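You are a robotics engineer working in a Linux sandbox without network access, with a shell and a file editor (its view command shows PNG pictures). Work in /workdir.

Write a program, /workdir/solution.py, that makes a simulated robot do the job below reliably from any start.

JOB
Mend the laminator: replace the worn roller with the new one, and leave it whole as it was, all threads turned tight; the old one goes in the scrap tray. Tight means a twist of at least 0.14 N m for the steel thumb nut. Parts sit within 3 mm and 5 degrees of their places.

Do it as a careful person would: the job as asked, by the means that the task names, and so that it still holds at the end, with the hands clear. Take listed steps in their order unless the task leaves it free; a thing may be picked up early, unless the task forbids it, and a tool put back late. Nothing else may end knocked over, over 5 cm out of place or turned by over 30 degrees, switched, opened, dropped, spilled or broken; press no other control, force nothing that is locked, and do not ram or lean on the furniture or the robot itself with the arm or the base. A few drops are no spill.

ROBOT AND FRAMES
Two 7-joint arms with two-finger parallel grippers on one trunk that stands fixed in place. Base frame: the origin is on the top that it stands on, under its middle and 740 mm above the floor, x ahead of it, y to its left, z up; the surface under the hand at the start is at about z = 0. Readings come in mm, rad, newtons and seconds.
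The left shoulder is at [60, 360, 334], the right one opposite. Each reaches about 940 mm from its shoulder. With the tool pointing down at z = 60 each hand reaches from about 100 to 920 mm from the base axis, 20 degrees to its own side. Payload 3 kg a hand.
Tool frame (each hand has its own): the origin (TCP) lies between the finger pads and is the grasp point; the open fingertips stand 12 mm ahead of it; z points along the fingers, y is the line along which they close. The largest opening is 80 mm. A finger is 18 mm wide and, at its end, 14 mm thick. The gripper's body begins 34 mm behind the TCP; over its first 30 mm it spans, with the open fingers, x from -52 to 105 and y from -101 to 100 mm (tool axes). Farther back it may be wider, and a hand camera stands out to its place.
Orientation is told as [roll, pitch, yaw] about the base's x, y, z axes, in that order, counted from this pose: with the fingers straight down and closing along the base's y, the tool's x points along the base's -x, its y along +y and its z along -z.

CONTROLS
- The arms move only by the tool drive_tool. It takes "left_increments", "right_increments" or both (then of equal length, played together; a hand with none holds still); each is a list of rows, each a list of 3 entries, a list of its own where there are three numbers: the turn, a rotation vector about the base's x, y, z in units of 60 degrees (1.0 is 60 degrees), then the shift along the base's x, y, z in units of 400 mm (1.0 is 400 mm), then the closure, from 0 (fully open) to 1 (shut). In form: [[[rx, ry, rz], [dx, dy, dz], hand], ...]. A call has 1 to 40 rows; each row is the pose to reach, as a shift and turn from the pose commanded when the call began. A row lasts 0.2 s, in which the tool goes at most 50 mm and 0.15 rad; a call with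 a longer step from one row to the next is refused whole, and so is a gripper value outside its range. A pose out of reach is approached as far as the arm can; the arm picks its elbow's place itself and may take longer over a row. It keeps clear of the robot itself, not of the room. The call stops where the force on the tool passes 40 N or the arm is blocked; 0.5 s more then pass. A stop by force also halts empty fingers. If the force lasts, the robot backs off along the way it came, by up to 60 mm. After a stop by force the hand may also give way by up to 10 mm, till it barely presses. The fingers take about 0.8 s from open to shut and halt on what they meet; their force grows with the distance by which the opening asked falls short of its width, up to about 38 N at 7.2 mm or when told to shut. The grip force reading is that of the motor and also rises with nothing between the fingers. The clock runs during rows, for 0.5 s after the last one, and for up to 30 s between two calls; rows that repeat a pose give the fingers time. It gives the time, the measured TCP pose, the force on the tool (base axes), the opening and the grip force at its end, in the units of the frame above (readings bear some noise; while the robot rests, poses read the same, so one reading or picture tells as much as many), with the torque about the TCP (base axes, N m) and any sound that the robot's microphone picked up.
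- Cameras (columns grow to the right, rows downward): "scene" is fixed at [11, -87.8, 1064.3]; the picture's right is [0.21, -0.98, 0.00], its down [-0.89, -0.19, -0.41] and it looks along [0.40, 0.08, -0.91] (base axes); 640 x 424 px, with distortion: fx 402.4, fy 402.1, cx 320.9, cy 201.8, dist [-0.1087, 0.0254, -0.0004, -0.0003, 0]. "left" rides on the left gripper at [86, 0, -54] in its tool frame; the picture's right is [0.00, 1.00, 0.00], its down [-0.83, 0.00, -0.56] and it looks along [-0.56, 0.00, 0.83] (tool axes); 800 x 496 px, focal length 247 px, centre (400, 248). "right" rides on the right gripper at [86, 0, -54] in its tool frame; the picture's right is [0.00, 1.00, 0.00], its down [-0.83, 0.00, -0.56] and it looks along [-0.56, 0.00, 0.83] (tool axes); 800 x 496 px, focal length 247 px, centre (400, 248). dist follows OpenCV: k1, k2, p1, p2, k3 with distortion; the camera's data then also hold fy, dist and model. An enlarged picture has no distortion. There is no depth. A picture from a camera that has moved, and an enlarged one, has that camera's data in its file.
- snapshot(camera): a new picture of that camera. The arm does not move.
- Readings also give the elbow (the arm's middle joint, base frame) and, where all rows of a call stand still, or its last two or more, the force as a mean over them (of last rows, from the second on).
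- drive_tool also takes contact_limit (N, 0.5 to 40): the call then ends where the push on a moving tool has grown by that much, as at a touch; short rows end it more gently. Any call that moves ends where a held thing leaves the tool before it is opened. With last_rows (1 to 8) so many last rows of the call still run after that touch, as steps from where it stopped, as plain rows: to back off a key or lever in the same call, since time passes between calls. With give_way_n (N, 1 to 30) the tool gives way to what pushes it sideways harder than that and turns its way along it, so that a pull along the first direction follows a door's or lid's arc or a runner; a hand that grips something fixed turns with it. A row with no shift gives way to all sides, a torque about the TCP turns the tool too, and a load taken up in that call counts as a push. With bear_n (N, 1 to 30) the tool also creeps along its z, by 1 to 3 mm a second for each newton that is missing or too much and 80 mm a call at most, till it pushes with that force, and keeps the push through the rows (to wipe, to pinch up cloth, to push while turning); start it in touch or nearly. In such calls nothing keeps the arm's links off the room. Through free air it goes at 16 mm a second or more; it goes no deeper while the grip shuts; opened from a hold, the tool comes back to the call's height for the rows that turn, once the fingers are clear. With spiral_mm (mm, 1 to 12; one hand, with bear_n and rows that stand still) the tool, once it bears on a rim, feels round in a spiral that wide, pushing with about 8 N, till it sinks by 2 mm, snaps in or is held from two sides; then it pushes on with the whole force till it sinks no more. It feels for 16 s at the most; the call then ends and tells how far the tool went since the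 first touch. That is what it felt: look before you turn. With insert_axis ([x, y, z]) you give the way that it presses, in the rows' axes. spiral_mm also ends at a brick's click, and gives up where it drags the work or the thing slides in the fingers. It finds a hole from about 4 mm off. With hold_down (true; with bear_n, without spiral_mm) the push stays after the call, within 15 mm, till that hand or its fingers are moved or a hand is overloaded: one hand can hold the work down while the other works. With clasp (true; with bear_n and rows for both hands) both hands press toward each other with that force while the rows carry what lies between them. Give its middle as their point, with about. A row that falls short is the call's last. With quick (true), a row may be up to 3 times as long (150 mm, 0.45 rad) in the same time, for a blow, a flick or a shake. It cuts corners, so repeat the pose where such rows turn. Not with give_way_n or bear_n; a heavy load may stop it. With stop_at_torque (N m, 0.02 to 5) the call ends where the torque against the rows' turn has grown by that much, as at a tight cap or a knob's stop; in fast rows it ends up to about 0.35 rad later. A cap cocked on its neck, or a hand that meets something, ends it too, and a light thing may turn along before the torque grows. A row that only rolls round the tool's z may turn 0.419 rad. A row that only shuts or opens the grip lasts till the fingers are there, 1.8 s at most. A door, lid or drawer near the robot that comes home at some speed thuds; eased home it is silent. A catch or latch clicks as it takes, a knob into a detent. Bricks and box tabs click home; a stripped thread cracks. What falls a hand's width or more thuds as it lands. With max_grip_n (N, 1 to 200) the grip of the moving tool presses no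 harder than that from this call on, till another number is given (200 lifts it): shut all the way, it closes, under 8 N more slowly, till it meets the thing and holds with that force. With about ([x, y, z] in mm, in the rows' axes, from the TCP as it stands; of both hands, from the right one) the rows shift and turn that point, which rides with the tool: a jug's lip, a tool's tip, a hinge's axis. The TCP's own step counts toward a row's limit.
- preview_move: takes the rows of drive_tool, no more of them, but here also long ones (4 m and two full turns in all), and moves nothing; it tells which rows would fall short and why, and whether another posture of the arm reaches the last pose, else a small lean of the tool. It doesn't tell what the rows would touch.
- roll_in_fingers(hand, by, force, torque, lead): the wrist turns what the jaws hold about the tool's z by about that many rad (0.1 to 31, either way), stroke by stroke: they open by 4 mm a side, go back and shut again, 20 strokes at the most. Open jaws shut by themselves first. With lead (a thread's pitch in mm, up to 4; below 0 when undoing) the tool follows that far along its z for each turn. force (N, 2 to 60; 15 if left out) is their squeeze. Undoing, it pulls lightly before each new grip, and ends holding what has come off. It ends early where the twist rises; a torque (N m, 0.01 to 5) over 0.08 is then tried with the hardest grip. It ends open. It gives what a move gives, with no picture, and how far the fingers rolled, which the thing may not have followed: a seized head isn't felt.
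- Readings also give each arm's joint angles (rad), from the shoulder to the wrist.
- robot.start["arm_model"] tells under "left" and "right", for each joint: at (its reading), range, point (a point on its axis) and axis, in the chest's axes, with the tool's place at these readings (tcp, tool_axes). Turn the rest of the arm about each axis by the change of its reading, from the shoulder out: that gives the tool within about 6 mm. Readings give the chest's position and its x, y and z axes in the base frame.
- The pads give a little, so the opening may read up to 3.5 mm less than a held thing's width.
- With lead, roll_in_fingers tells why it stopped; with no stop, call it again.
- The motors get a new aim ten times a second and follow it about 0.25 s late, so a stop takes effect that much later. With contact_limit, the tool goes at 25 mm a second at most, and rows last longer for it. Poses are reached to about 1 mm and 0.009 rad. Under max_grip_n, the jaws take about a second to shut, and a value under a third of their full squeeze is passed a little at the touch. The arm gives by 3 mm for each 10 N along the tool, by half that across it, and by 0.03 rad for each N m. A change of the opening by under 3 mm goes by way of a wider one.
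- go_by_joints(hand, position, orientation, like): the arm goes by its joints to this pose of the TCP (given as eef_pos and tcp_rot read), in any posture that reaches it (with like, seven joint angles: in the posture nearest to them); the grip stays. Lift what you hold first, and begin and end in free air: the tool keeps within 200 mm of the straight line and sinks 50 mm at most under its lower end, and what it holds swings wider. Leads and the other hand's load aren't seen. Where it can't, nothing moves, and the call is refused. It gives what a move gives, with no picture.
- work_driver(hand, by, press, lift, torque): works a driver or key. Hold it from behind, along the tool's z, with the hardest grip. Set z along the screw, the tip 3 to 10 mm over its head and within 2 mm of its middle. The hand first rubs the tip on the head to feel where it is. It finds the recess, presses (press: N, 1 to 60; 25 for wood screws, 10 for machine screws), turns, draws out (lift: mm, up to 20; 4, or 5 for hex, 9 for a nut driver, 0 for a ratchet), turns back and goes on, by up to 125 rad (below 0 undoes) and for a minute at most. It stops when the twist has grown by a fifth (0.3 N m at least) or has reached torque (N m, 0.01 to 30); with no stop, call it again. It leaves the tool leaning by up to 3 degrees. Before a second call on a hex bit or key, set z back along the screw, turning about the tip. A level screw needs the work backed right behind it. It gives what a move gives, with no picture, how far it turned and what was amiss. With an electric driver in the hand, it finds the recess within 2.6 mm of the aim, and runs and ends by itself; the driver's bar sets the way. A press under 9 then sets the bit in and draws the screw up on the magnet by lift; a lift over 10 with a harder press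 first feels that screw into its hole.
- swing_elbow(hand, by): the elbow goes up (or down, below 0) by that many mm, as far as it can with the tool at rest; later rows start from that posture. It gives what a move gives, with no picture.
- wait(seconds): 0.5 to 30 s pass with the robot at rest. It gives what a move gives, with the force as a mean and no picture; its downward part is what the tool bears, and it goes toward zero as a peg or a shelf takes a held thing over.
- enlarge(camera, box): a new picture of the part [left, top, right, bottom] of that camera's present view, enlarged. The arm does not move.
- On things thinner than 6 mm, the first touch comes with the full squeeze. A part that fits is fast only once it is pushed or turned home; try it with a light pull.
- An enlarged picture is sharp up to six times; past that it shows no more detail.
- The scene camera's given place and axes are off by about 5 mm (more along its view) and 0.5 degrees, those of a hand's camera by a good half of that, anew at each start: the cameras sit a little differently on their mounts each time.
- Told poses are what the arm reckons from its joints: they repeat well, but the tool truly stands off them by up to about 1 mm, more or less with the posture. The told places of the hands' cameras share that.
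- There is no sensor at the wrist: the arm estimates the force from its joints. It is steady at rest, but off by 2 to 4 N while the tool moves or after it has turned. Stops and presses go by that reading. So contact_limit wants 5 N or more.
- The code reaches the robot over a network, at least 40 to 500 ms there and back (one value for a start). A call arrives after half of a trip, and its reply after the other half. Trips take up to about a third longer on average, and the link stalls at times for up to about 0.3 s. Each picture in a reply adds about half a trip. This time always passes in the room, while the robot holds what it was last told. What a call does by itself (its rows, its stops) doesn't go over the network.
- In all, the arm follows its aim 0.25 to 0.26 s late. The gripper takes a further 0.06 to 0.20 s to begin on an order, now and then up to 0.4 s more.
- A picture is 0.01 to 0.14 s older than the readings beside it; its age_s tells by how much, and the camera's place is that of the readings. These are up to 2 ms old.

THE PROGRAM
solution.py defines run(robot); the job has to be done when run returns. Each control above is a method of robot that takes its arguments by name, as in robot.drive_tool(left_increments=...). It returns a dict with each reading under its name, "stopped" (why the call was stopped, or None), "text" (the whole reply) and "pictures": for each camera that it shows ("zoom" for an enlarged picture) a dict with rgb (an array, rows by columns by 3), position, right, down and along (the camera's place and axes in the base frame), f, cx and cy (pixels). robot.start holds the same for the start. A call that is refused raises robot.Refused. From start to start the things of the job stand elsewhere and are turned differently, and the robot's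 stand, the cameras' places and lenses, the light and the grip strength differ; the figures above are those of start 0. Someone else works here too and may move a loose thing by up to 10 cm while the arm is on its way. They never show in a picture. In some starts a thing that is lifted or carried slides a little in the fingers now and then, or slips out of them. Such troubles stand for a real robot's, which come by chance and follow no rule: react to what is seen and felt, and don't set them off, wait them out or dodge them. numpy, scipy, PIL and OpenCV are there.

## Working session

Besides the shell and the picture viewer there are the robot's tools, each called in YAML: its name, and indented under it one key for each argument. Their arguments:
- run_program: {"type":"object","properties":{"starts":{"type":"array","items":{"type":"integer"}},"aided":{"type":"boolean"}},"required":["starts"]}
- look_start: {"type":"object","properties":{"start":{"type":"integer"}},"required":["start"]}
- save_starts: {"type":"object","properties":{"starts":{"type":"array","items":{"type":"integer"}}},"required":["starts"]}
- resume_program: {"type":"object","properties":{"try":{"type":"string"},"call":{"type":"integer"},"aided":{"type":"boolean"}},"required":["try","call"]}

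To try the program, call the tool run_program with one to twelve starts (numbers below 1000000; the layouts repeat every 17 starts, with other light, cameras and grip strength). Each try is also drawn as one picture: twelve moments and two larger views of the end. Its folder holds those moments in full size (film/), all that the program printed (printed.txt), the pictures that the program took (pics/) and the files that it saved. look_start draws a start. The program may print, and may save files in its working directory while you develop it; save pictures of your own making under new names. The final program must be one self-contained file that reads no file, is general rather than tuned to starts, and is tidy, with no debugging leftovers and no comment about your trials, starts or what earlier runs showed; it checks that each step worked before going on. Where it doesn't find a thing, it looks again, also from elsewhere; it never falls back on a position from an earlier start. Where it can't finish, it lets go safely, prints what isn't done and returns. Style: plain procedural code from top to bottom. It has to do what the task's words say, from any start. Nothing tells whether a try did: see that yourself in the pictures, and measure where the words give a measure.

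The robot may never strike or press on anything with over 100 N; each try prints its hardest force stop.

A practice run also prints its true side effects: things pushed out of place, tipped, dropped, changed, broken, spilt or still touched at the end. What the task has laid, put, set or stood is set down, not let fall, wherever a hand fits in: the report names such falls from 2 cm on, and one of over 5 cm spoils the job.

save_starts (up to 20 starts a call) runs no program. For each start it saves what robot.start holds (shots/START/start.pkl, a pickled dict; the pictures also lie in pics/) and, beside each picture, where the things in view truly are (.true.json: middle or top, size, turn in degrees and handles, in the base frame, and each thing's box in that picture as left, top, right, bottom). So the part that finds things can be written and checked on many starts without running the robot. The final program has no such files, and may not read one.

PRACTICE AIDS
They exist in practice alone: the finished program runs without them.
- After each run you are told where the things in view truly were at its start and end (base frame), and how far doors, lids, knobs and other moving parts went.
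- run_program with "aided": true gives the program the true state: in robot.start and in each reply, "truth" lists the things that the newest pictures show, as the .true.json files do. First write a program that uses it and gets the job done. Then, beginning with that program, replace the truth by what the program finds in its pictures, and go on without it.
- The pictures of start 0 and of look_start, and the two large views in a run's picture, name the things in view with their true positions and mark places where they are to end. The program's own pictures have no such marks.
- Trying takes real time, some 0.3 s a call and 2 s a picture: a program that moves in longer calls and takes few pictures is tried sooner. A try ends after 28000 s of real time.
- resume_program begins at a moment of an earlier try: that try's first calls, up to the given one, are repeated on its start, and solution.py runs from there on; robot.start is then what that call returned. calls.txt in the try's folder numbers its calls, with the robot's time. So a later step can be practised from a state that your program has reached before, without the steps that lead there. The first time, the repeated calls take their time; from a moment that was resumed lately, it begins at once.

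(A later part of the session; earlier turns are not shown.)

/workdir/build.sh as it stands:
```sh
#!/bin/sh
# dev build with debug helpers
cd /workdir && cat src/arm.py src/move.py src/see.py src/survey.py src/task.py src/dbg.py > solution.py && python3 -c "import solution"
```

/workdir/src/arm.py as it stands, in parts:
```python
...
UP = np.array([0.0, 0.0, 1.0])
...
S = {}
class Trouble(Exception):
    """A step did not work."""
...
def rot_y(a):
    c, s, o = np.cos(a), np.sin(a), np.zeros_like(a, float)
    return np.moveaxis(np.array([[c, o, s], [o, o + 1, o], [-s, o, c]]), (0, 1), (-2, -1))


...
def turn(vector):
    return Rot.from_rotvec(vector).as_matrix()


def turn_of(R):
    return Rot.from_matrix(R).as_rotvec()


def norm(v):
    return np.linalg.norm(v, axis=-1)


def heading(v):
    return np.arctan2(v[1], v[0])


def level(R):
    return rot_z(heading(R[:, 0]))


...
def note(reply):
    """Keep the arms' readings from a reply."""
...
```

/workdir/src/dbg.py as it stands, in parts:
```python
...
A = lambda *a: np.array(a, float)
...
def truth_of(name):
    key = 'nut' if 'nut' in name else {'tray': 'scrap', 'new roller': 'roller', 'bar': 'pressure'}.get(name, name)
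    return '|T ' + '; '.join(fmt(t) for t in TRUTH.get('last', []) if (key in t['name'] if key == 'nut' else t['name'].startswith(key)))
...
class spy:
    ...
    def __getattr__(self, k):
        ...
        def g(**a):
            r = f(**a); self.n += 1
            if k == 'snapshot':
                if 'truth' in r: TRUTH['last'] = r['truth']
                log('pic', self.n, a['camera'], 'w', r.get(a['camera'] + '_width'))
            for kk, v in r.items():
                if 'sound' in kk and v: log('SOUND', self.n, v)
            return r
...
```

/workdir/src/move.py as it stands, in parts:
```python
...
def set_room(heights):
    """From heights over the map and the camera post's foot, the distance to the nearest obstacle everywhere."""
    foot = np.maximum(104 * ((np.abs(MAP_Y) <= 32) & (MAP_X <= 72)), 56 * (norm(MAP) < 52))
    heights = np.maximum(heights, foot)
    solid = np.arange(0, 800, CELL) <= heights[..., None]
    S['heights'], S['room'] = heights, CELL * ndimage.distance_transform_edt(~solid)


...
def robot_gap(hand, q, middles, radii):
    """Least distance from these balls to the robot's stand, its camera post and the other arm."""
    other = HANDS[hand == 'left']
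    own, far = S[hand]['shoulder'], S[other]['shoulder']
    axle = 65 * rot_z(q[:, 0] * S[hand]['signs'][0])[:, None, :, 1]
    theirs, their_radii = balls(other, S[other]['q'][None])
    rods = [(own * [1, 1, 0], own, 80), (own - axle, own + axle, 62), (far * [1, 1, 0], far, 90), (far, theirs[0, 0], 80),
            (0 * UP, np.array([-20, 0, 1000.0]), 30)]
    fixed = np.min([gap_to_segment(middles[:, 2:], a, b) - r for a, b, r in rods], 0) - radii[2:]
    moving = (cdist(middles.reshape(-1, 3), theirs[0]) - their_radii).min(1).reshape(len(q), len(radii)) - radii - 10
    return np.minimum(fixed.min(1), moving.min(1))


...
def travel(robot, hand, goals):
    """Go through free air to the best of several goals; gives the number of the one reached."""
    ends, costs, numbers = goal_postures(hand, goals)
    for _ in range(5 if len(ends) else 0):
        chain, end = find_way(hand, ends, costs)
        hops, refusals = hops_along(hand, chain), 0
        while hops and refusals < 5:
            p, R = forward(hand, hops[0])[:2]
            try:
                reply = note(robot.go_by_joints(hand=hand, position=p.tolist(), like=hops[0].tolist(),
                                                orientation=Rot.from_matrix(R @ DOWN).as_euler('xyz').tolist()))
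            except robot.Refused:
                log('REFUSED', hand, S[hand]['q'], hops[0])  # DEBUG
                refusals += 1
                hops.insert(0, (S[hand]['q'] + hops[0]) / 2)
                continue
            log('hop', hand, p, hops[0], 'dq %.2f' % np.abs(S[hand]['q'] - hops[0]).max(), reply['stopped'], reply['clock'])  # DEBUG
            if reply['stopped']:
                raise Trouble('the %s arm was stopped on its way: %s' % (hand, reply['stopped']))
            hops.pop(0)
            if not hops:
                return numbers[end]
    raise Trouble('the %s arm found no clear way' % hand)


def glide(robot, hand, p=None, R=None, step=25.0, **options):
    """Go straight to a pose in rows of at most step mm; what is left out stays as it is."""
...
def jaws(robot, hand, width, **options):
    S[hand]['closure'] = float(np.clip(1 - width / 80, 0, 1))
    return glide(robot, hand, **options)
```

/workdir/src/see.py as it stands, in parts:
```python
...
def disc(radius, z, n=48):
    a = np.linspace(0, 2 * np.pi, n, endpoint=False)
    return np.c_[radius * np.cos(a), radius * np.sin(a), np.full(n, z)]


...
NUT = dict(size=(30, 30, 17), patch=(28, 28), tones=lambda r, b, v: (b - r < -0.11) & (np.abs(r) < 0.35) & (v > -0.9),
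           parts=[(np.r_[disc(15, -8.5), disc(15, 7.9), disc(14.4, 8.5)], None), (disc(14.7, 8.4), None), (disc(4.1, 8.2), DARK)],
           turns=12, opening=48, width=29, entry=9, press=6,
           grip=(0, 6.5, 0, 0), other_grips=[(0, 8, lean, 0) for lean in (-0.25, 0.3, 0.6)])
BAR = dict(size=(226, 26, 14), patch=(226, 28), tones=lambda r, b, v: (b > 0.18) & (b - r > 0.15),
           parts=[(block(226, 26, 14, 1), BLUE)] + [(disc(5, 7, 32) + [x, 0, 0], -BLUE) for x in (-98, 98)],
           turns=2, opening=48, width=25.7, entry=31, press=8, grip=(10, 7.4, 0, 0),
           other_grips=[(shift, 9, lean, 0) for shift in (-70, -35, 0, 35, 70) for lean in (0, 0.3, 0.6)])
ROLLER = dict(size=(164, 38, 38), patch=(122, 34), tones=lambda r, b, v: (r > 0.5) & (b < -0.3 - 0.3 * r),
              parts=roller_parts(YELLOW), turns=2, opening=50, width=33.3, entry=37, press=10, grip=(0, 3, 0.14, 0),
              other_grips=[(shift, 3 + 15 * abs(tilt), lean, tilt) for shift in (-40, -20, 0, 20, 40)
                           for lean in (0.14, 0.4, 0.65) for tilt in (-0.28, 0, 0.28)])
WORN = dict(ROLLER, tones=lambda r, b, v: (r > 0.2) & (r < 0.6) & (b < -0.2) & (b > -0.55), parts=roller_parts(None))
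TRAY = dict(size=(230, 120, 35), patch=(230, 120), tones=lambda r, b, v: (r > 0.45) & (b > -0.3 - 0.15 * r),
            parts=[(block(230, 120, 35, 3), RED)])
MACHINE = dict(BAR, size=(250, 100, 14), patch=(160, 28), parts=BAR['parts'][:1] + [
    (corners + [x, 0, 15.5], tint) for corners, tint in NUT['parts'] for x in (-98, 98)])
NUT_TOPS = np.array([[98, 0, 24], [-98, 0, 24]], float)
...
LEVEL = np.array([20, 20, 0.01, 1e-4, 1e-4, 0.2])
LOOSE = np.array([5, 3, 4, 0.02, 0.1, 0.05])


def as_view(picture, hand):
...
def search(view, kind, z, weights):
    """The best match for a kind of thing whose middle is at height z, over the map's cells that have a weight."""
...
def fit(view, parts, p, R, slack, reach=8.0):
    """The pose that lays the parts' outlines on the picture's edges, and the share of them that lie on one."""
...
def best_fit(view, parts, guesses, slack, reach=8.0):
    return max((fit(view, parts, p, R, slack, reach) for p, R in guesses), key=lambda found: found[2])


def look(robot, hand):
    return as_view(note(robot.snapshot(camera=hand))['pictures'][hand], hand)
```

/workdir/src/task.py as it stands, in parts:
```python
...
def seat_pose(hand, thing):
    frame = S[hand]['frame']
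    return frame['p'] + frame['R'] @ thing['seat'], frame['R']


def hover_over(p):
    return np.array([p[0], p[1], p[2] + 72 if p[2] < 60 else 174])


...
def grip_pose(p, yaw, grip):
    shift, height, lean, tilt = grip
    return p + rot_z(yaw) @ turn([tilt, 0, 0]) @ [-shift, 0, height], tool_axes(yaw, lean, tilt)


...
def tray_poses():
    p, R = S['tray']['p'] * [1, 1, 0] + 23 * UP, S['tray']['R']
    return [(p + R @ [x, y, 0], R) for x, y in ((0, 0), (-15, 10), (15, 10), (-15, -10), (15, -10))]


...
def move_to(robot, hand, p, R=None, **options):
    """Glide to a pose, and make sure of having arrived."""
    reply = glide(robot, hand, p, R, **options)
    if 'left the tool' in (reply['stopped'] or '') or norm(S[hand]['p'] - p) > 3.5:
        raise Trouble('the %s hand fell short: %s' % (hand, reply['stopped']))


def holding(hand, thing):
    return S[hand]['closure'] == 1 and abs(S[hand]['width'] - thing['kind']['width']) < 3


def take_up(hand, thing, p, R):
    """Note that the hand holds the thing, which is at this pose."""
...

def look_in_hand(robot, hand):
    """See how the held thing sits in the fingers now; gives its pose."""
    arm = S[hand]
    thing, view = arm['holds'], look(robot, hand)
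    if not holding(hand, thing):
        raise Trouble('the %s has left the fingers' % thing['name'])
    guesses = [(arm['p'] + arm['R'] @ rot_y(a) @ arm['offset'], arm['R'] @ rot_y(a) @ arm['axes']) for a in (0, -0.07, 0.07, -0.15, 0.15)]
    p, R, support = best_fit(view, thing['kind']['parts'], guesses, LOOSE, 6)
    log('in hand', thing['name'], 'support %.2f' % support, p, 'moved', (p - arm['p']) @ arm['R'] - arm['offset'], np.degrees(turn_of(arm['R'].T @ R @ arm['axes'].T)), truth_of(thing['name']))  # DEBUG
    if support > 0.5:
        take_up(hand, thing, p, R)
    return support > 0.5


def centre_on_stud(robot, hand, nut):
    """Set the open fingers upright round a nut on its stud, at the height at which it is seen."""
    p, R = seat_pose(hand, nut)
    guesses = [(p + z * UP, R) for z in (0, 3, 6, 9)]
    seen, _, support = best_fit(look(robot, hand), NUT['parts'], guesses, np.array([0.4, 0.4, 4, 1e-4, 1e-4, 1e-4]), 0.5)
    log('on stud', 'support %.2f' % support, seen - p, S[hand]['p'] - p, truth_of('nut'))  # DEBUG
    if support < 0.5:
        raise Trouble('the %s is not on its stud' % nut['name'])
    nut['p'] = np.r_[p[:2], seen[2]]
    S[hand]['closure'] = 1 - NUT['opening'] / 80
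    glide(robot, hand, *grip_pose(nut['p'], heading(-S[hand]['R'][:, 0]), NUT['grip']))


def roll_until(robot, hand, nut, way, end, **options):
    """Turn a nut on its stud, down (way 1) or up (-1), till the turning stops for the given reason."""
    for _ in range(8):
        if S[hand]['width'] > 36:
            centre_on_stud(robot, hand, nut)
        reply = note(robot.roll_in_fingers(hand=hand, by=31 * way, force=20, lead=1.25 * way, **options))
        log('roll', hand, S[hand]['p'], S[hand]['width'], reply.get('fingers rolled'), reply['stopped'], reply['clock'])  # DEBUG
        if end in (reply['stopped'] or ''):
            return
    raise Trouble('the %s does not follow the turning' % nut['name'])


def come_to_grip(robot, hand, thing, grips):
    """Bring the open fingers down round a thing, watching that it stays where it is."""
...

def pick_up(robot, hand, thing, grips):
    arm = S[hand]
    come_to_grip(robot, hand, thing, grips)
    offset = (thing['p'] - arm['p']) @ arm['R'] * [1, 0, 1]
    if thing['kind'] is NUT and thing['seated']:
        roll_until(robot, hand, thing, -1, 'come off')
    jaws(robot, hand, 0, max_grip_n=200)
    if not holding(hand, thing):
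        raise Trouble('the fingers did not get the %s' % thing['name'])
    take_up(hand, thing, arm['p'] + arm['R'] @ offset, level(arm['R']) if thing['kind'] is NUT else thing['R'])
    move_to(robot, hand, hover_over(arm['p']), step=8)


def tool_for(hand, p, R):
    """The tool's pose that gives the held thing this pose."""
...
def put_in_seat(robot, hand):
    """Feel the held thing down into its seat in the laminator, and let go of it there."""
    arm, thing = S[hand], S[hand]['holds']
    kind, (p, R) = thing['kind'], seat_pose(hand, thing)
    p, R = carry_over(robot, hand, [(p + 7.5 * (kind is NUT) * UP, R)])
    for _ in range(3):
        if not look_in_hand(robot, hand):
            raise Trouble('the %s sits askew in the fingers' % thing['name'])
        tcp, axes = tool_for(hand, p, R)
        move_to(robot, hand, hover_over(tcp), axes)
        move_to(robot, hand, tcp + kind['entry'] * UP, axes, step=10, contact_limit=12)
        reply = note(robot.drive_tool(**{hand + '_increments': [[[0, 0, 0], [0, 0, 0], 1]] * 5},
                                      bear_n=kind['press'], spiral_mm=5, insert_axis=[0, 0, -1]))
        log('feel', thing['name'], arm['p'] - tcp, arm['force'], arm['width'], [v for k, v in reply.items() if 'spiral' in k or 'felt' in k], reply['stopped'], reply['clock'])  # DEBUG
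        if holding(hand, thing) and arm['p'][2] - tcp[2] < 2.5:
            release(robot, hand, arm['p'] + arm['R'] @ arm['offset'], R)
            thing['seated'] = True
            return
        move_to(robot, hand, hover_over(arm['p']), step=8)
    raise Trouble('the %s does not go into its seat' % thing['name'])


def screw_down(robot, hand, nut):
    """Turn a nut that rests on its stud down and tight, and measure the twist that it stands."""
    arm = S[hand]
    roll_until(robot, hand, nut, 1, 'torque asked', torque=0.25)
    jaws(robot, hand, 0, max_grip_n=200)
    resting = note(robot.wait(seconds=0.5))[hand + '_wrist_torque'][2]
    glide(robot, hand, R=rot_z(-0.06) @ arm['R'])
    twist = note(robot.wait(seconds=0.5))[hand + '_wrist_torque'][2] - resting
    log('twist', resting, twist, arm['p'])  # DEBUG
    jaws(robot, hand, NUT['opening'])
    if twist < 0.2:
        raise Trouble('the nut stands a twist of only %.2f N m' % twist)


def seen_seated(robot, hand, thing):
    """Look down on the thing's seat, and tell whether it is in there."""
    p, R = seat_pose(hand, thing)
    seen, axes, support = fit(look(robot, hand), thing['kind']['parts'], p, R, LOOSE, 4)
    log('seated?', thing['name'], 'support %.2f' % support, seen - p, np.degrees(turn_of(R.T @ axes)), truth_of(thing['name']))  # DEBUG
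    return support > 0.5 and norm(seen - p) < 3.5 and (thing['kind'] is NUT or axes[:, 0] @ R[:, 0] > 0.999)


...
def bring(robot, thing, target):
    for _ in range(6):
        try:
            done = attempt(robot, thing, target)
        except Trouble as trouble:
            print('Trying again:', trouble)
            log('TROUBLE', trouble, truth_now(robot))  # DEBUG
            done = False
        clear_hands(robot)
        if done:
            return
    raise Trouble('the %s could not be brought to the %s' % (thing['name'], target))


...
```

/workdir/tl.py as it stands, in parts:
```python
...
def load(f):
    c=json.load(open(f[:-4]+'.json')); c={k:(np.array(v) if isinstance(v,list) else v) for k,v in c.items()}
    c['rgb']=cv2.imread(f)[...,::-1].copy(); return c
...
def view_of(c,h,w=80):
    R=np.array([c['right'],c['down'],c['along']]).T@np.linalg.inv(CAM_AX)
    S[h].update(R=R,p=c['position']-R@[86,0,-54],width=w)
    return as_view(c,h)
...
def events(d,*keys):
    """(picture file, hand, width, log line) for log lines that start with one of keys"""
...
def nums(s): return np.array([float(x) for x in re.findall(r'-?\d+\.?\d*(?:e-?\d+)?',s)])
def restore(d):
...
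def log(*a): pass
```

```bash
cd /workdir && python3 - <<'E'
import re
def sub(f,a,b,n=1):
    s=open(f).read(); assert s.count(a)>=1,(f,a); open(f,'w').write(s.replace(a,b) if n==0 else s.replace(a,b,n))
sub('src/see.py',"np.r_[disc(15, -8.5), disc(15, 7.9), disc(14.4, 8.5)]","np.r_[disc(14.9, -2.9), disc(15, 7.9), disc(14.4, 8.5)]")
sub('src/see.py',"LOOSE = np.array([5, 3, 4, 0.02, 0.1, 0.05])\n","LOOSE = np.array([5, 3, 4, 0.02, 0.1, 0.05])\nPLUMB = np.array([0.05, 0.5, 4, 1e-4, 1e-4, 1e-4])\n")
sub('src/move.py',"(0 * UP, np.array([-20, 0, 1000.0]), 30)]","(far * [1, 1, 0], far * [1, 1, 0] + 110 * UP, 110), (0 * UP, np.array([-20, 0, 1000.0]), 30)]")
sub('src/task.py',"""    return [(p + R @ [x, y, 0], R) for x, y in ((0, 0), (-15, 10), (15, 10), (-15, -10), (15, -10))]""",
"""    return [(p + R @ [x, y, 16 * abs(roll)], R @ turn([roll, 0, 0]))
            for y, roll in ((0, 0), (12, 0), (-12, 0), (10, -0.25), (-10, 0.25)) for x in (-15, 15)]""")
E
cat > t17.py <<'E'
from tl import *
for d in sorted(glob.glob('runs/024_*'))+sorted(glob.glob('runs/023_*')):
    restore(d)
    for f,h,w,l in events(d,'in hand first','in hand second'):
        c=load(f); v=view_of(c,h,29)
        T=[nums(x)[:3] for x in l.split('|T')[1].split(';')]
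        t=min(T,key=lambda t:norm(t-S[h]['p']))
        p,R=S[h]['p'],S[h]['R']
        G=[(p+R@[0,0,6.5+z],level(R)) for z in (0,3,6,9,-3)]
        q,_,s=best_fit(v,NUT['parts'],G,PLUMB,0.5)
        q2,_,s2=fit(v,NUT['parts'],q,level(R),A(4,.5,4,1e-4,1e-4,1e-4),0.5)
        print(d,f[-14:],'true',(t-p)@R,'fit',(q-p)@R,'%.2f'%s,'free',(q2-p)@R,'%.2f'%s2)
for d in sorted(glob.glob('runs/024_*')):
    restore(d)
    for f,h,w,l in events(d,'on stud'):
        c=load(f); v=view_of(c,h,46)
        T=[nums(x)[:3] for x in l.split('|T')[1].split(';')]
        t=min(T,key=lambda t:norm(t-S[h]['p']))
        fr=S[h]['frame']; p=min((fr['p']+fr['R']@(k-8.5*UP) for k in NUT_TOPS),key=lambda a:norm(a-S[h]['p']))
        G=[(p+z*UP,level(S[h]['R'])) for z in (0,3,6,9)]
        q,_,s=best_fit(v,NUT['parts'],G,PLUMB,0.5)
        print(d,f[-14:],'true',t-p,'fit',q-p,'%.2f'%s,l[8:45])
E
python3 t17.py; python3 t10.py
```

```text
runs/024_start0 s/083_left.png true [ 0.75 -0.99  6.56] fit [ 0.5  -0.07  6.71] 1.00 free [ 0.63 -0.06  6.64] 1.00
runs/024_start0 s/119_left.png true [-0.19 -0.27  6.4 ] fit [-0.48 -0.08  6.46] 1.00 free [ 0.09 -0.09  6.09] 1.00
runs/024_start0 /254_right.png true [-1.33  0.36  7.85] fit [ 0.65 -0.2   7.  ] 1.00 free [-1.09 -0.28  7.91] 0.99
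runs/024_start18 /090_right.png true [0.09 0.24 7.93] fit [0.71 0.17 7.48] 1.00 free [1.75 0.17 6.89] 1.00
runs/024_start18 s/131_left.png true [ 0.68 -0.14  5.38] fit [0.4  0.04 5.81] 1.00 free [0.74 0.03 5.63] 1.00
runs/024_start26 s/089_left.png true [-0.15 -0.09  7.29] fit [0.49 0.27 6.77] 1.00 free [0.26 0.26 6.93] 1.00
runs/024_start26 s/168_left.png true [-1.01 -0.2   6.33] fit [0.68 0.3  5.5 ] 0.92 free [0.97 0.3  5.28] 0.94
runs/024_start26 s/335_left.png true [-0.27 -0.66 10.09] fit [0.62 0.33 9.35] 0.98 free [0.6  0.33 9.37] 0.98
runs/024_start28 s/081_left.png true [-0.34 -0.24  6.16] fit [ 0.5  -0.19  5.94] 0.83 free [-0.44 -0.2   6.57] 0.79
runs/024_start28 s/117_left.png true [-0.62 -0.5   7.05] fit [-0.68 -0.13  6.77] 0.98 free [-0.74 -0.14  6.8 ] 0.98
runs/024_start28 /276_right.png true [ 0.71 -0.87  6.67] fit [-0.48 -0.21  7.39] 1.00 free [ 1.22 -0.23  6.33] 0.99
runs/023_start0 s/081_left.png true [-0.52  0.05  6.75] fit [ 0.68 -0.13  5.83] 0.96 free [ 0.41 -0.13  6.01] 0.95
runs/023_start0 s/112_left.png true [ 0.68 -0.19  6.49] fit [-0.47 -0.06  6.02] 1.00 free [ 0.37 -0.1   5.49] 1.00
runs/023_start18 /086_right.png true [-0.8   0.52  7.07] fit [0.7  0.03 5.71] 1.00 free [1.01 0.01 5.53] 1.00
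runs/023_start18 s/119_left.png true [0.55 0.01 5.82] fit [-0.67 -0.02  5.81] 0.98 free [ 1.22 -0.02  4.78] 0.99
runs/023_start26 s/086_left.png true [ 0.47 -0.65  6.3 ] fit [0.54 0.3  5.76] 0.99 free [1.11 0.33 5.37] 0.99
runs/023_start26 s/127_left.png true [-0.17  0.15 13.3 ] fit [ 0.62  0.29 12.71] 0.98 free [ 1.26  0.3  12.23] 0.98
runs/023_start28 s/077_left.png true [ 0.38 -0.43  5.58] fit [-0.48 -0.41  5.18] 0.81 free [ 0.07 -0.4   4.84] 0.80
runs/023_start28 s/110_left.png true [0.29 0.34 5.99] fit [ 0.32 -0.37  4.87] 0.86 free [ 0.68 -0.43  4.66] 0.85
runs/024_start0 s/067_left.png true [ 0.58 -0.47  0.5 ] fit [0.56 0.07 0.72] 1.00 support 0.95 [0.43 0.14 0.88] [-0.42 
runs/024_start0 s/071_left.png true [ 0.58 -0.47  3.5 ] fit [ 0.51 -0.11  3.21] 1.00 support 0.98 [ 0.63 -0.    3.18] [ 0.
runs/024_start0 s/075_left.png true [ 0.58 -0.47  6.5 ] fit [0.72 0.04 6.03] 0.99 support 0.96 [-0.11 -0.66  6.66] [ 0.
runs/024_start0 s/103_left.png true [-0.61 -0.48  0.5 ] fit [-0.45  0.48  0.35] 0.99 support 0.94 [-0.56  0.68  0.51] [ 0.
runs/024_start0 s/107_left.png true [-0.61 -0.48  3.5 ] fit [-0.54 -0.09  3.45] 0.99 support 0.96 [-0.99 -0.93  3.99] [-0.
runs/024_start0 s/111_left.png true [-0.61 -0.48  6.5 ] fit [-0.69 -0.19  6.38] 1.00 support 0.96 [-0.62 -0.01  6.35] [-0.
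runs/024_start0 /260_right.png true [-83.93 -11.1  -99.5 ] fit [ 1.38 -1.85  2.05] 0.17 support 0.16 [-0.99 -1.73  3.34] [-17
runs/024_start0 s/275_left.png true [ -81.42    2.53 -101.5 ] fit [ 0.14 -1.57  4.26] 0.17 support 0.14 [ 0.07  0.87 -0.51] [0.1
runs/024_start0 s/290_left.png true [ -81.42    2.53 -101.5 ] fit [ 0.38 -1.99  4.14] 0.17 support 0.15 [ 0.43  0.93 -0.3 ] [-0.
runs/024_start0 s/305_left.png true [ -81.42    2.53 -101.5 ] fit [ 0.28 -1.81  4.  ] 0.17 support 0.14 [0.62 1.04 0.27] [ 0.38 
runs/024_start0 s/320_left.png true [ -81.42    2.53 -101.5 ] fit [ 1.01 -1.36  4.9 ] 0.15 support 0.16 [ 1.14 -0.91  5.21] [-0.
runs/024_start0 s/335_left.png true [ -81.42    2.53 -101.5 ] fit [ 0.74 -0.9   5.48] 0.15 support 0.16 [ 0.08  0.65 -0.36] [-0.
runs/024_start18 /073_right.png true [ 0.19 -0.95  0.5 ] fit [-0.56 -0.19  0.65] 1.00 support 0.96 [-0.87 -0.19  0.85] [-0.
runs/024_start18 /077_right.png true [ 0.19 -0.95  3.5 ] fit [0.27 0.51 3.41] 0.98 support 0.94 [-0.28  1.82  4.15] [ 0.
runs/024_start18 /081_right.png true [ 0.19 -0.95  6.5 ] fit [ 0.29 -0.04  6.46] 0.98 support 0.96 [-0.08  0.95  7.08] [ 0.
runs/024_start18 s/112_left.png true [ 0.15 -0.03  0.5 ] fit [-0.88 -0.1   0.89] 0.99 support 0.93 [-0.71 -0.19  0.82] [ 0.
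runs/024_start18 s/116_left.png true [ 0.15 -0.03  3.5 ] fit [ 0.08 -0.56  3.29] 0.99 support 0.96 [-0.85 -1.3   3.91] [ 0.
runs/024_start18 s/120_left.png true [ 0.15 -0.03  6.5 ] fit [-0.33 -0.79  6.71] 0.97 support 0.91 [-0.13 -0.63  6.58] [ 0.
runs/024_start18 s/124_left.png true [ 0.15 -0.03  7.5 ] fit [0.67 0.53 7.97] 1.00 support 0.91 [0.7  0.77 8.12] [ 0.55 
runs/024_start26 s/073_left.png true [0.16 0.01 0.5 ] fit [-0.38  0.85  0.73] 0.99 support 0.94 [-0.7   1.04  1.  ] [ 0.
runs/024_start26 s/077_left.png true [0.16 0.01 3.5 ] fit [0.11 0.5  2.78] 1.00 support 0.97 [-0.16 -0.15  3.24] [ 0.
runs/024_start26 s/081_left.png true [0.16 0.01 6.5 ] fit [0.14 0.5  5.68] 1.00 support 0.96 [-0.45 -1.01  6.69] [ 0.
runs/024_start26 s/110_left.png true [-0.07  0.01  0.5 ] fit [0.31 0.52 0.34] 1.00 support 0.96 [-0.13  1.28  0.9 ] [-0.
runs/024_start26 s/114_left.png true [-0.07  0.01  3.5 ] fit [-0.31 -0.03  3.3 ] 0.99 support 0.94 [-1.12 -0.68  3.94] [-0.
runs/024_start26 s/118_left.png true [-0.07  0.01  6.5 ] fit [-0.85 -0.17  6.48] 0.98 support 0.93 [-0.8  -0.11  6.45] [-0.
runs/024_start26 s/122_left.png true [-0.07  0.01  7.5 ] fit [0.57 0.53 7.95] 0.96 support 0.94 [1.25 1.49 8.68] [ 0.03 
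runs/024_start26 s/126_left.png true [-0.07  0.01  7.5 ] fit [-0.64 -0.41  7.98] 0.99 support 0.93 [-1.12 -0.9   8.44] [-0.
runs/024_start26 s/130_left.png true [-0.07  0.01  7.5 ] fit [0.37 0.55 7.24] 0.98 support 0.96 [-0.85 -0.58  8.38] [ 1.
runs/024_start26 s/134_left.png true [-0.07  0.01  7.5 ] fit [-0.76 -0.28  8.23] 0.98 support 0.97 [-1.19 -0.65  8.6 ] [-0.
runs/024_start26 s/138_left.png true [-0.07  0.01  7.5 ] fit [-0.62 -0.42  8.11] 0.98 support 0.95 [-0.95 -0.69  8.4 ] [-0.
runs/024_start26 s/157_left.png true [-0.07  0.01  7.5 ] fit [0.78 0.1  7.99] 0.99 support 0.90 [0.81 0.12 8.05] [-0.47 
runs/024_start26 s/161_left.png true [-0.07  0.01  7.5 ] fit [-0.39  0.44  7.22] 0.99 support 0.89 [-0.06  0.11  7.57] [-0.
runs/024_start26 s/340_left.png true [  75.16   -8.99 -107.5 ] fit [-0.78 -0.13  8.36] 0.23 support 0.23 [ 0.77 -0.88  6.56] [15.
runs/024_start26 s/356_left.png true [  75.16   -8.99 -107.5 ] fit [-0.34 -0.43  3.15] 0.24 support 0.25 [-1.38 -1.75  1.4 ] [0.5
runs/024_start26 s/371_left.png true [  75.16   -8.99 -107.5 ] fit [0.99 0.4  4.97] 0.26 support 0.25 [0.16 0.   5.67] [-0.04 
runs/024_start26 s/387_left.png true [  75.16   -8.99 -107.5 ] fit [0.97 0.32 4.47] 0.29 support 0.24 [-0.62 -0.56 11.36] [-0.
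runs/024_start26 s/403_left.png true [  75.16   -8.99 -107.5 ] fit [0.61 0.71 5.42] 0.26 support 0.24 [0.16 0.54 5.68] [ 0.16 
runs/024_start26 s/418_left.png true [  75.16   -8.99 -107.5 ] fit [0.49 0.02 6.13] 0.21 support 0.24 [-0.7  -0.43  0.75] [ 0.
runs/024_start28 s/065_left.png true [0.31 0.03 0.5 ] fit [ 0.07 -0.1   0.22] 0.99 support 0.97 [-0.11 -0.13  0.39] [-0.
runs/024_start28 s/069_left.png true [0.31 0.03 2.5 ] fit [ 0.07 -0.65  3.04] 0.99 support 0.97 [ 0.31 -0.39  2.93] [0.3
runs/024_start28 s/073_left.png true [0.31 0.03 6.5 ] fit [ 0.87 -0.03  5.73] 0.98 support 0.96 [ 0.11 -0.63  6.29] [ 0.
runs/024_start28 s/101_left.png true [-0.02  0.03  0.5 ] fit [ 0.03 -0.19  0.29] 1.00 support 0.96 [0.04 0.15 0.53] [ 0.28 
runs/024_start28 s/105_left.png true [-0.02  0.03  3.5 ] fit [-0.44 -0.61  3.79] 0.99 support 0.97 [-0.64 -0.95  4.06] [0.1
runs/024_start28 s/109_left.png true [-0.02  0.03  6.5 ] fit [0.24 0.56 6.07] 0.98 support 0.97 [-0.6  -0.84  7.01] [ 0.
runs/024_start28 /281_right.png true [  0.46 -19.42   0.5 ] fit [-0.43  0.49 -0.93] 0.47 support 0.51 [-0.3  -1.69 -0.21] [  0
runs/024_start28 s/306_left.png true [-12.69 -37.97   0.5 ] fit [ 0.33 -0.52 10.06] 0.38 support 0.42 [ 0.53 -0.33 10.19] [-0.
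runs/024_start28 s/321_left.png true [-12.69 -37.97   0.5 ] fit [ 1.01 -0.8   5.98] 0.37 support 0.41 [ 2.05 -1.03 -2.9 ] [0.2
runs/024_start28 s/337_left.png true [-12.69 -37.97   0.5 ] fit [ 1.99 -1.37  5.18] 0.38 support 0.42 [ 1.9  -1.3  -2.56] [-0.
runs/024_start28 s/353_left.png true [-12.69 -37.97   0.5 ] fit [-1.6  -0.15 -3.02] 0.38 support 0.41 [-1.61 -1.4  -3.46] [-0.
runs/024_start28 s/368_left.png true [-12.69 -37.97   0.5 ] fit [-1.5  -1.08 -3.67] 0.36 support 0.44 [-2.13 -0.96 -3.12] [0.1
0 nuts    0   9    0   1 bar    0   3 seat    1   1 tray    5   0 new    4   6  2s
1 nuts    0   0    7   0 bar    1   0 seat    1   1 tray   10 inf new  inf inf [(10.0, (-40, 3, 0.4, 0)), (6.0, (-40, 3, 0.4, 0))] 1s
2 nuts    0   2    0   0 bar    2   1 seat    1   1 tray   10   2 new    3   9  1s
3 nuts    0 inf    0   0 bar    0   3 seat    1   2 tray    8   0 new   10   8 [(9.0, (0, 7.2, 0.14, 0.28)), (5.0, (0, 3, 0.65, 0))] 2s
4 nuts    0 inf    0   2 bar    0 inf seat    0  12 tray    7   0 new    7  16  2s
5 nuts    0 inf    0   0 bar    0   3 seat    1   2 tray    5   0 new  inf   6  2s
6 nuts    0   0    2   0 bar    1   1 seat    2   1 tray    5   5 new    3   1  2s
7 nuts    0   2    0   0 bar    2   1 seat    1   1 tray    5   2 new    6   1  2s
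8 nuts    0   0    7   0 bar    1   0 seat    1   1 tray    7  11 new    2   1  2s
9 nuts    1 inf    0   2 bar    0 inf seat    1  18 tray    1   0 new  inf  13 [(29.0, (0, 7.2, 0.14, 0.28)), (9.0, (0, 3, 0.65, 0))] 2s
10 nuts    0 inf    0   0 bar    0   3 seat    1   2 tray    1   0 new   12   6  2s
11 nuts    0 inf    0   0 bar    0   3 seat    1   2 tray    7   0 new  inf inf [(7.0, (-20, 7.2, 0.14, -0.28)), (11.0, (0, 7.2, 0.4, -0.28))] 1s
12 nuts    1 inf    0   2 bar    0 inf seat    1  24 tray    1   1 new  inf   8 [None, (8.0, (0, 3, 0.14, 0))] 2s
13 nuts    0 inf    0   0 bar    0   3 seat    1   2 tray    6   0 new    8   4  3s
14 nuts    0 inf    0   0 bar    0   3 seat    1   2 tray    5   0 new  inf   9 [(21.0, (-40, 7.2, 0.4, 0.28)), (5.0, (0, 3, 0.65, 0))] 3s
15 nuts    0   2    0   0 bar    2   1 seat    1   1 tray    5   1 new   10   6  3s
16 nuts    0 inf    0   0 bar    0   3 seat    1   2 tray    8   0 new  inf   6  2s
```

```bash
cd /workdir && python3 - <<'E'
import re
def sub(f,a,b):
    s=open(f).read(); assert s.count(a)==1,(f,a,s.count(a)); open(f,'w').write(s.replace(a,b))
def func(f,name,new):
    s=open(f).read(); m=re.search(r'^def %s\(.*?(?=^def |^# -----|\Z)'%name,s,re.S|re.M); assert m,name
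    open(f,'w').write(s[:m.start()]+(new.strip('\n')+'\n\n\n' if new else '')+s[m.end():])
T='src/task.py'
sub('src/see.py',"PLUMB = np.array([0.05, 0.5, 4, 1e-4, 1e-4, 1e-4])","PLUMB = np.array([0.4, 0.4, 4, 1e-4, 1e-4, 1e-4])")
func(T,'look_in_hand','''
def look_in_hand(robot, hand):
    """See how the held thing sits in the fingers now; tells whether that worked."""
    arm = S[hand]
    thing, view = arm['holds'], look(robot, hand)
    if not holding(hand, thing):
        raise Trouble('the %s has left the fingers' % thing['name'])
    small = thing['kind'] is NUT
    guesses = [(arm['p'] + arm['R'] @ rot_y(a) @ arm['offset'] - sunk * UP, arm['R'] @ rot_y(a) @ arm['axes'])
               for sunk in ((0, 3, 6, 9, -3) if small else (0, 6)) for a in ((0,) if small else (0, -0.08, 0.08, -0.17, 0.17))]
    p, R, support = best_fit(view, thing['kind']['parts'], guesses, *((PLUMB, 1) if small else (LOOSE, 6)))
    log('in hand', thing['name'], 'support %.2f' % support, p, 'moved', (p - arm['p']) @ arm['R'] - arm['offset'], np.degrees(turn_of(arm['R'].T @ R @ arm['axes'].T)), truth_of(thing['name']))  # DEBUG
    if support > 0.55:
        take_up(hand, thing, p, R)
    return support > 0.55
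''')
func(T,'centre_on_stud','''
def centre_on_stud(robot, hand, nut):
    """Set the open fingers upright round a nut on its stud; gives the nut's height over its seat."""
    p, R = seat_pose(hand, nut)
    seen, _, support = best_fit(look(robot, hand), NUT['parts'], [(p + z * UP, R) for z in (0, 3, 6, 9)], PLUMB, 0.5)
    log('on stud', 'support %.2f' % support, seen - p, S[hand]['p'] - p, truth_of('nut'))  # DEBUG
    if support < 0.65:
        nut['seated'] = False
        raise Trouble('the %s is not on its stud' % nut['name'])
    nut['p'] = np.r_[p[:2], seen[2]]
    S[hand]['closure'] = 1 - NUT['opening'] / 80
    glide(robot, hand, *grip_pose(nut['p'], heading(-S[hand]['R'][:, 0]), NUT['grip']))
    return seen[2] - p[2]
''')
func(T,'roll_until','''
def roll(robot, hand, way, **options):
    """Turn a nut on its stud, down (way 1) or up (-1); gives the reason for stopping early."""
    reply = note(robot.roll_in_fingers(hand=hand, by=31 * way, force=20, lead=1.25 * way, **options))
    log('roll', hand, S[hand]['p'], S[hand]['width'], reply.get('fingers rolled'), reply['stopped'], reply['clock'])  # DEBUG
    return reply['stopped'] or ''


def unscrew(robot, hand, nut):
    """Turn a nut up till it comes off, or is seen to stand at the end of the thread."""
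    centre_on_stud(robot, hand, nut)
    for _ in range(6):
        if 'come off' in roll(robot, hand, -1) or centre_on_stud(robot, hand, nut) > 7.2:
            return
    raise Trouble('the %s does not follow the turning' % nut['name'])
''')
func(T,'pick_up','''
def pick_up(robot, hand, thing, grips):
    arm = S[hand]
    come_to_grip(robot, hand, thing, grips)
    offset = (thing['p'] - arm['p']) @ arm['R'] * [1, 0, 1]
    if thing['kind'] is NUT and thing['seated']:
        unscrew(robot, hand, thing)
    jaws(robot, hand, 0, max_grip_n=200)
    if not holding(hand, thing):
        raise Trouble('the fingers did not get the %s' % thing['name'])
    move_to(robot, hand, arm['p'] + 8 * UP, step=4, contact_limit=15)
    take_up(hand, thing, arm['p'] + arm['R'] @ offset, level(arm['R']) if thing['kind'] is NUT else thing['R'])
    move_to(robot, hand, hover_over(arm['p'] - 8 * UP), step=8)
''')
sub(T,"    for _ in range(3):\n        if not look_in_hand","    for spiral in (5, 7, 9):\n        if not look_in_hand")
sub(T,"spiral_mm=5,","spiral_mm=spiral,")
sub(T,"if holding(hand, thing) and arm['p'][2] - tcp[2] < 2.5:","if holding(hand, thing) and -5.5 < arm['p'][2] - tcp[2] < 2.5:")
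sub(T,"    roll_until(robot, hand, nut, 1, 'torque asked', torque=0.25)\n","""    for _ in range(6):
        if centre_on_stud(robot, hand, nut) < 9.5 and 'torque asked' in roll(robot, hand, 1, torque=0.25):
            break
    else:
        raise Trouble('the %s does not get tight' % nut['name'])
""")
sub(T,"seen, axes, support = fit(look(robot, hand), thing['kind']['parts'], p, R, LOOSE, 4)","seen, axes, support = fit(look(robot, hand), thing['kind']['parts'], p, R, *((PLUMB, 1) if thing['kind'] is NUT else (LOOSE, 4)))")
sub(T,"""    for _ in range(6):
        try:
            done""","""    for _ in range(6):
        dump(robot, thing, target)  # DEBUG
        try:
            done""")
sub('src/move.py',"""            except robot.Refused:
                log('REFUSED', hand, S[hand]['q'], hops[0])  # DEBUG""","""            except robot.Refused:
                log('REFUSED', hand, S[hand]['q'], hops[0], robot.why)  # DEBUG""")
sub('src/move.py',"refusals < 5","refusals < 3")
sub('src/move.py',"""                return numbers[end]
""","""                return numbers[end]
        if chain:
            costs[numbers == numbers[end]] += 10
""")
sub('src/dbg.py',"            r = f(**a); self.n += 1\n","""            try: r = f(**a)
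            except self.r.Refused as e:
                self.why = str(e); self.n += 1; raise
            self.n += 1
""")
open('src/dbg.py','a').write('''
KINDS = dict(NUT=NUT, BAR=BAR, ROLLER=ROLLER, WORN=WORN, TRAY=TRAY, MACHINE=MACHINE)
import pickle as _pk, io as _io, zlib as _zl, base64 as _b64
class _P(_pk.Pickler):
    def persistent_id(self, o): return next((k for k, v in KINDS.items() if v is o), None)
class _U(_pk.Unpickler):
    def persistent_load(self, k): return KINDS[k]
def dump(robot, thing, target):
    b = _io.BytesIO(); _P(b).dump({k: v for k, v in S.items() if k != 'room'})
    open('state_%03d.bin' % robot.n, 'wb').write(_zl.compress(b.getvalue()))
    log('BRING', robot.n, thing['name'], target)
def undump(blob):
    S.update(_U(_io.BytesIO(_zl.decompress(blob))).load()); set_room(S['heights'])
''')
E
./build.sh && python3 - <<'E'
import os; os.chdir('/workdir')
exec(open('tl.py').read())
for d in sorted(glob.glob('runs/024_*')):
    restore(d)
    for f,h,w,l in events(d,'in hand first','in hand second','in hand new','in hand bar','in hand worn'):
        c=load(f); v=view_of(c,h,29)
        name=l.split()[2]; kind=dict(first=NUT,second=NUT,new=ROLLER,worn=WORN,bar=BAR)[name]
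        if kind is not NUT: continue
        T=[nums(x)[:3] for x in l.split('|T')[1].split(';')]
        t=min(T,key=lambda t:norm(t-S[h]['p']))
        p,R=S[h]['p'],S[h]['R']
        q,_,s=best_fit(v,NUT['parts'],[(p+R@[0,0,6.5+z],level(R)) for z in (0,3,6,9,-3)],PLUMB,1)
        print(d,f[-14:],'err',(q-t)@R,'%.2f'%s)
E
```

```text
runs/024_start0 s/083_left.png err [-0.02  0.91  0.01] 1.00
runs/024_start0 s/119_left.png err [ 0.06  0.18 -0.16] 1.00
runs/024_start0 /254_right.png err [ 1.25 -0.59 -0.47] 1.00
runs/024_start18 /090_right.png err [ 1.56 -0.07 -0.99] 1.00
runs/024_start18 s/131_left.png err [-0.48  0.15  0.55] 1.00
runs/024_start26 s/089_left.png err [ 0.71  0.36 -0.56] 1.00
runs/024_start26 s/168_left.png err [ 2.21  0.5  -1.21] 0.94
runs/024_start26 s/335_left.png err [ 1.16  0.99 -0.94] 0.98
runs/024_start28 s/081_left.png err [0.41 0.08 0.07] 0.80
runs/024_start28 s/117_left.png err [ 0.16  0.36 -0.42] 0.98
runs/024_start28 /276_right.png err [-0.61  0.68  0.38] 1.00
```

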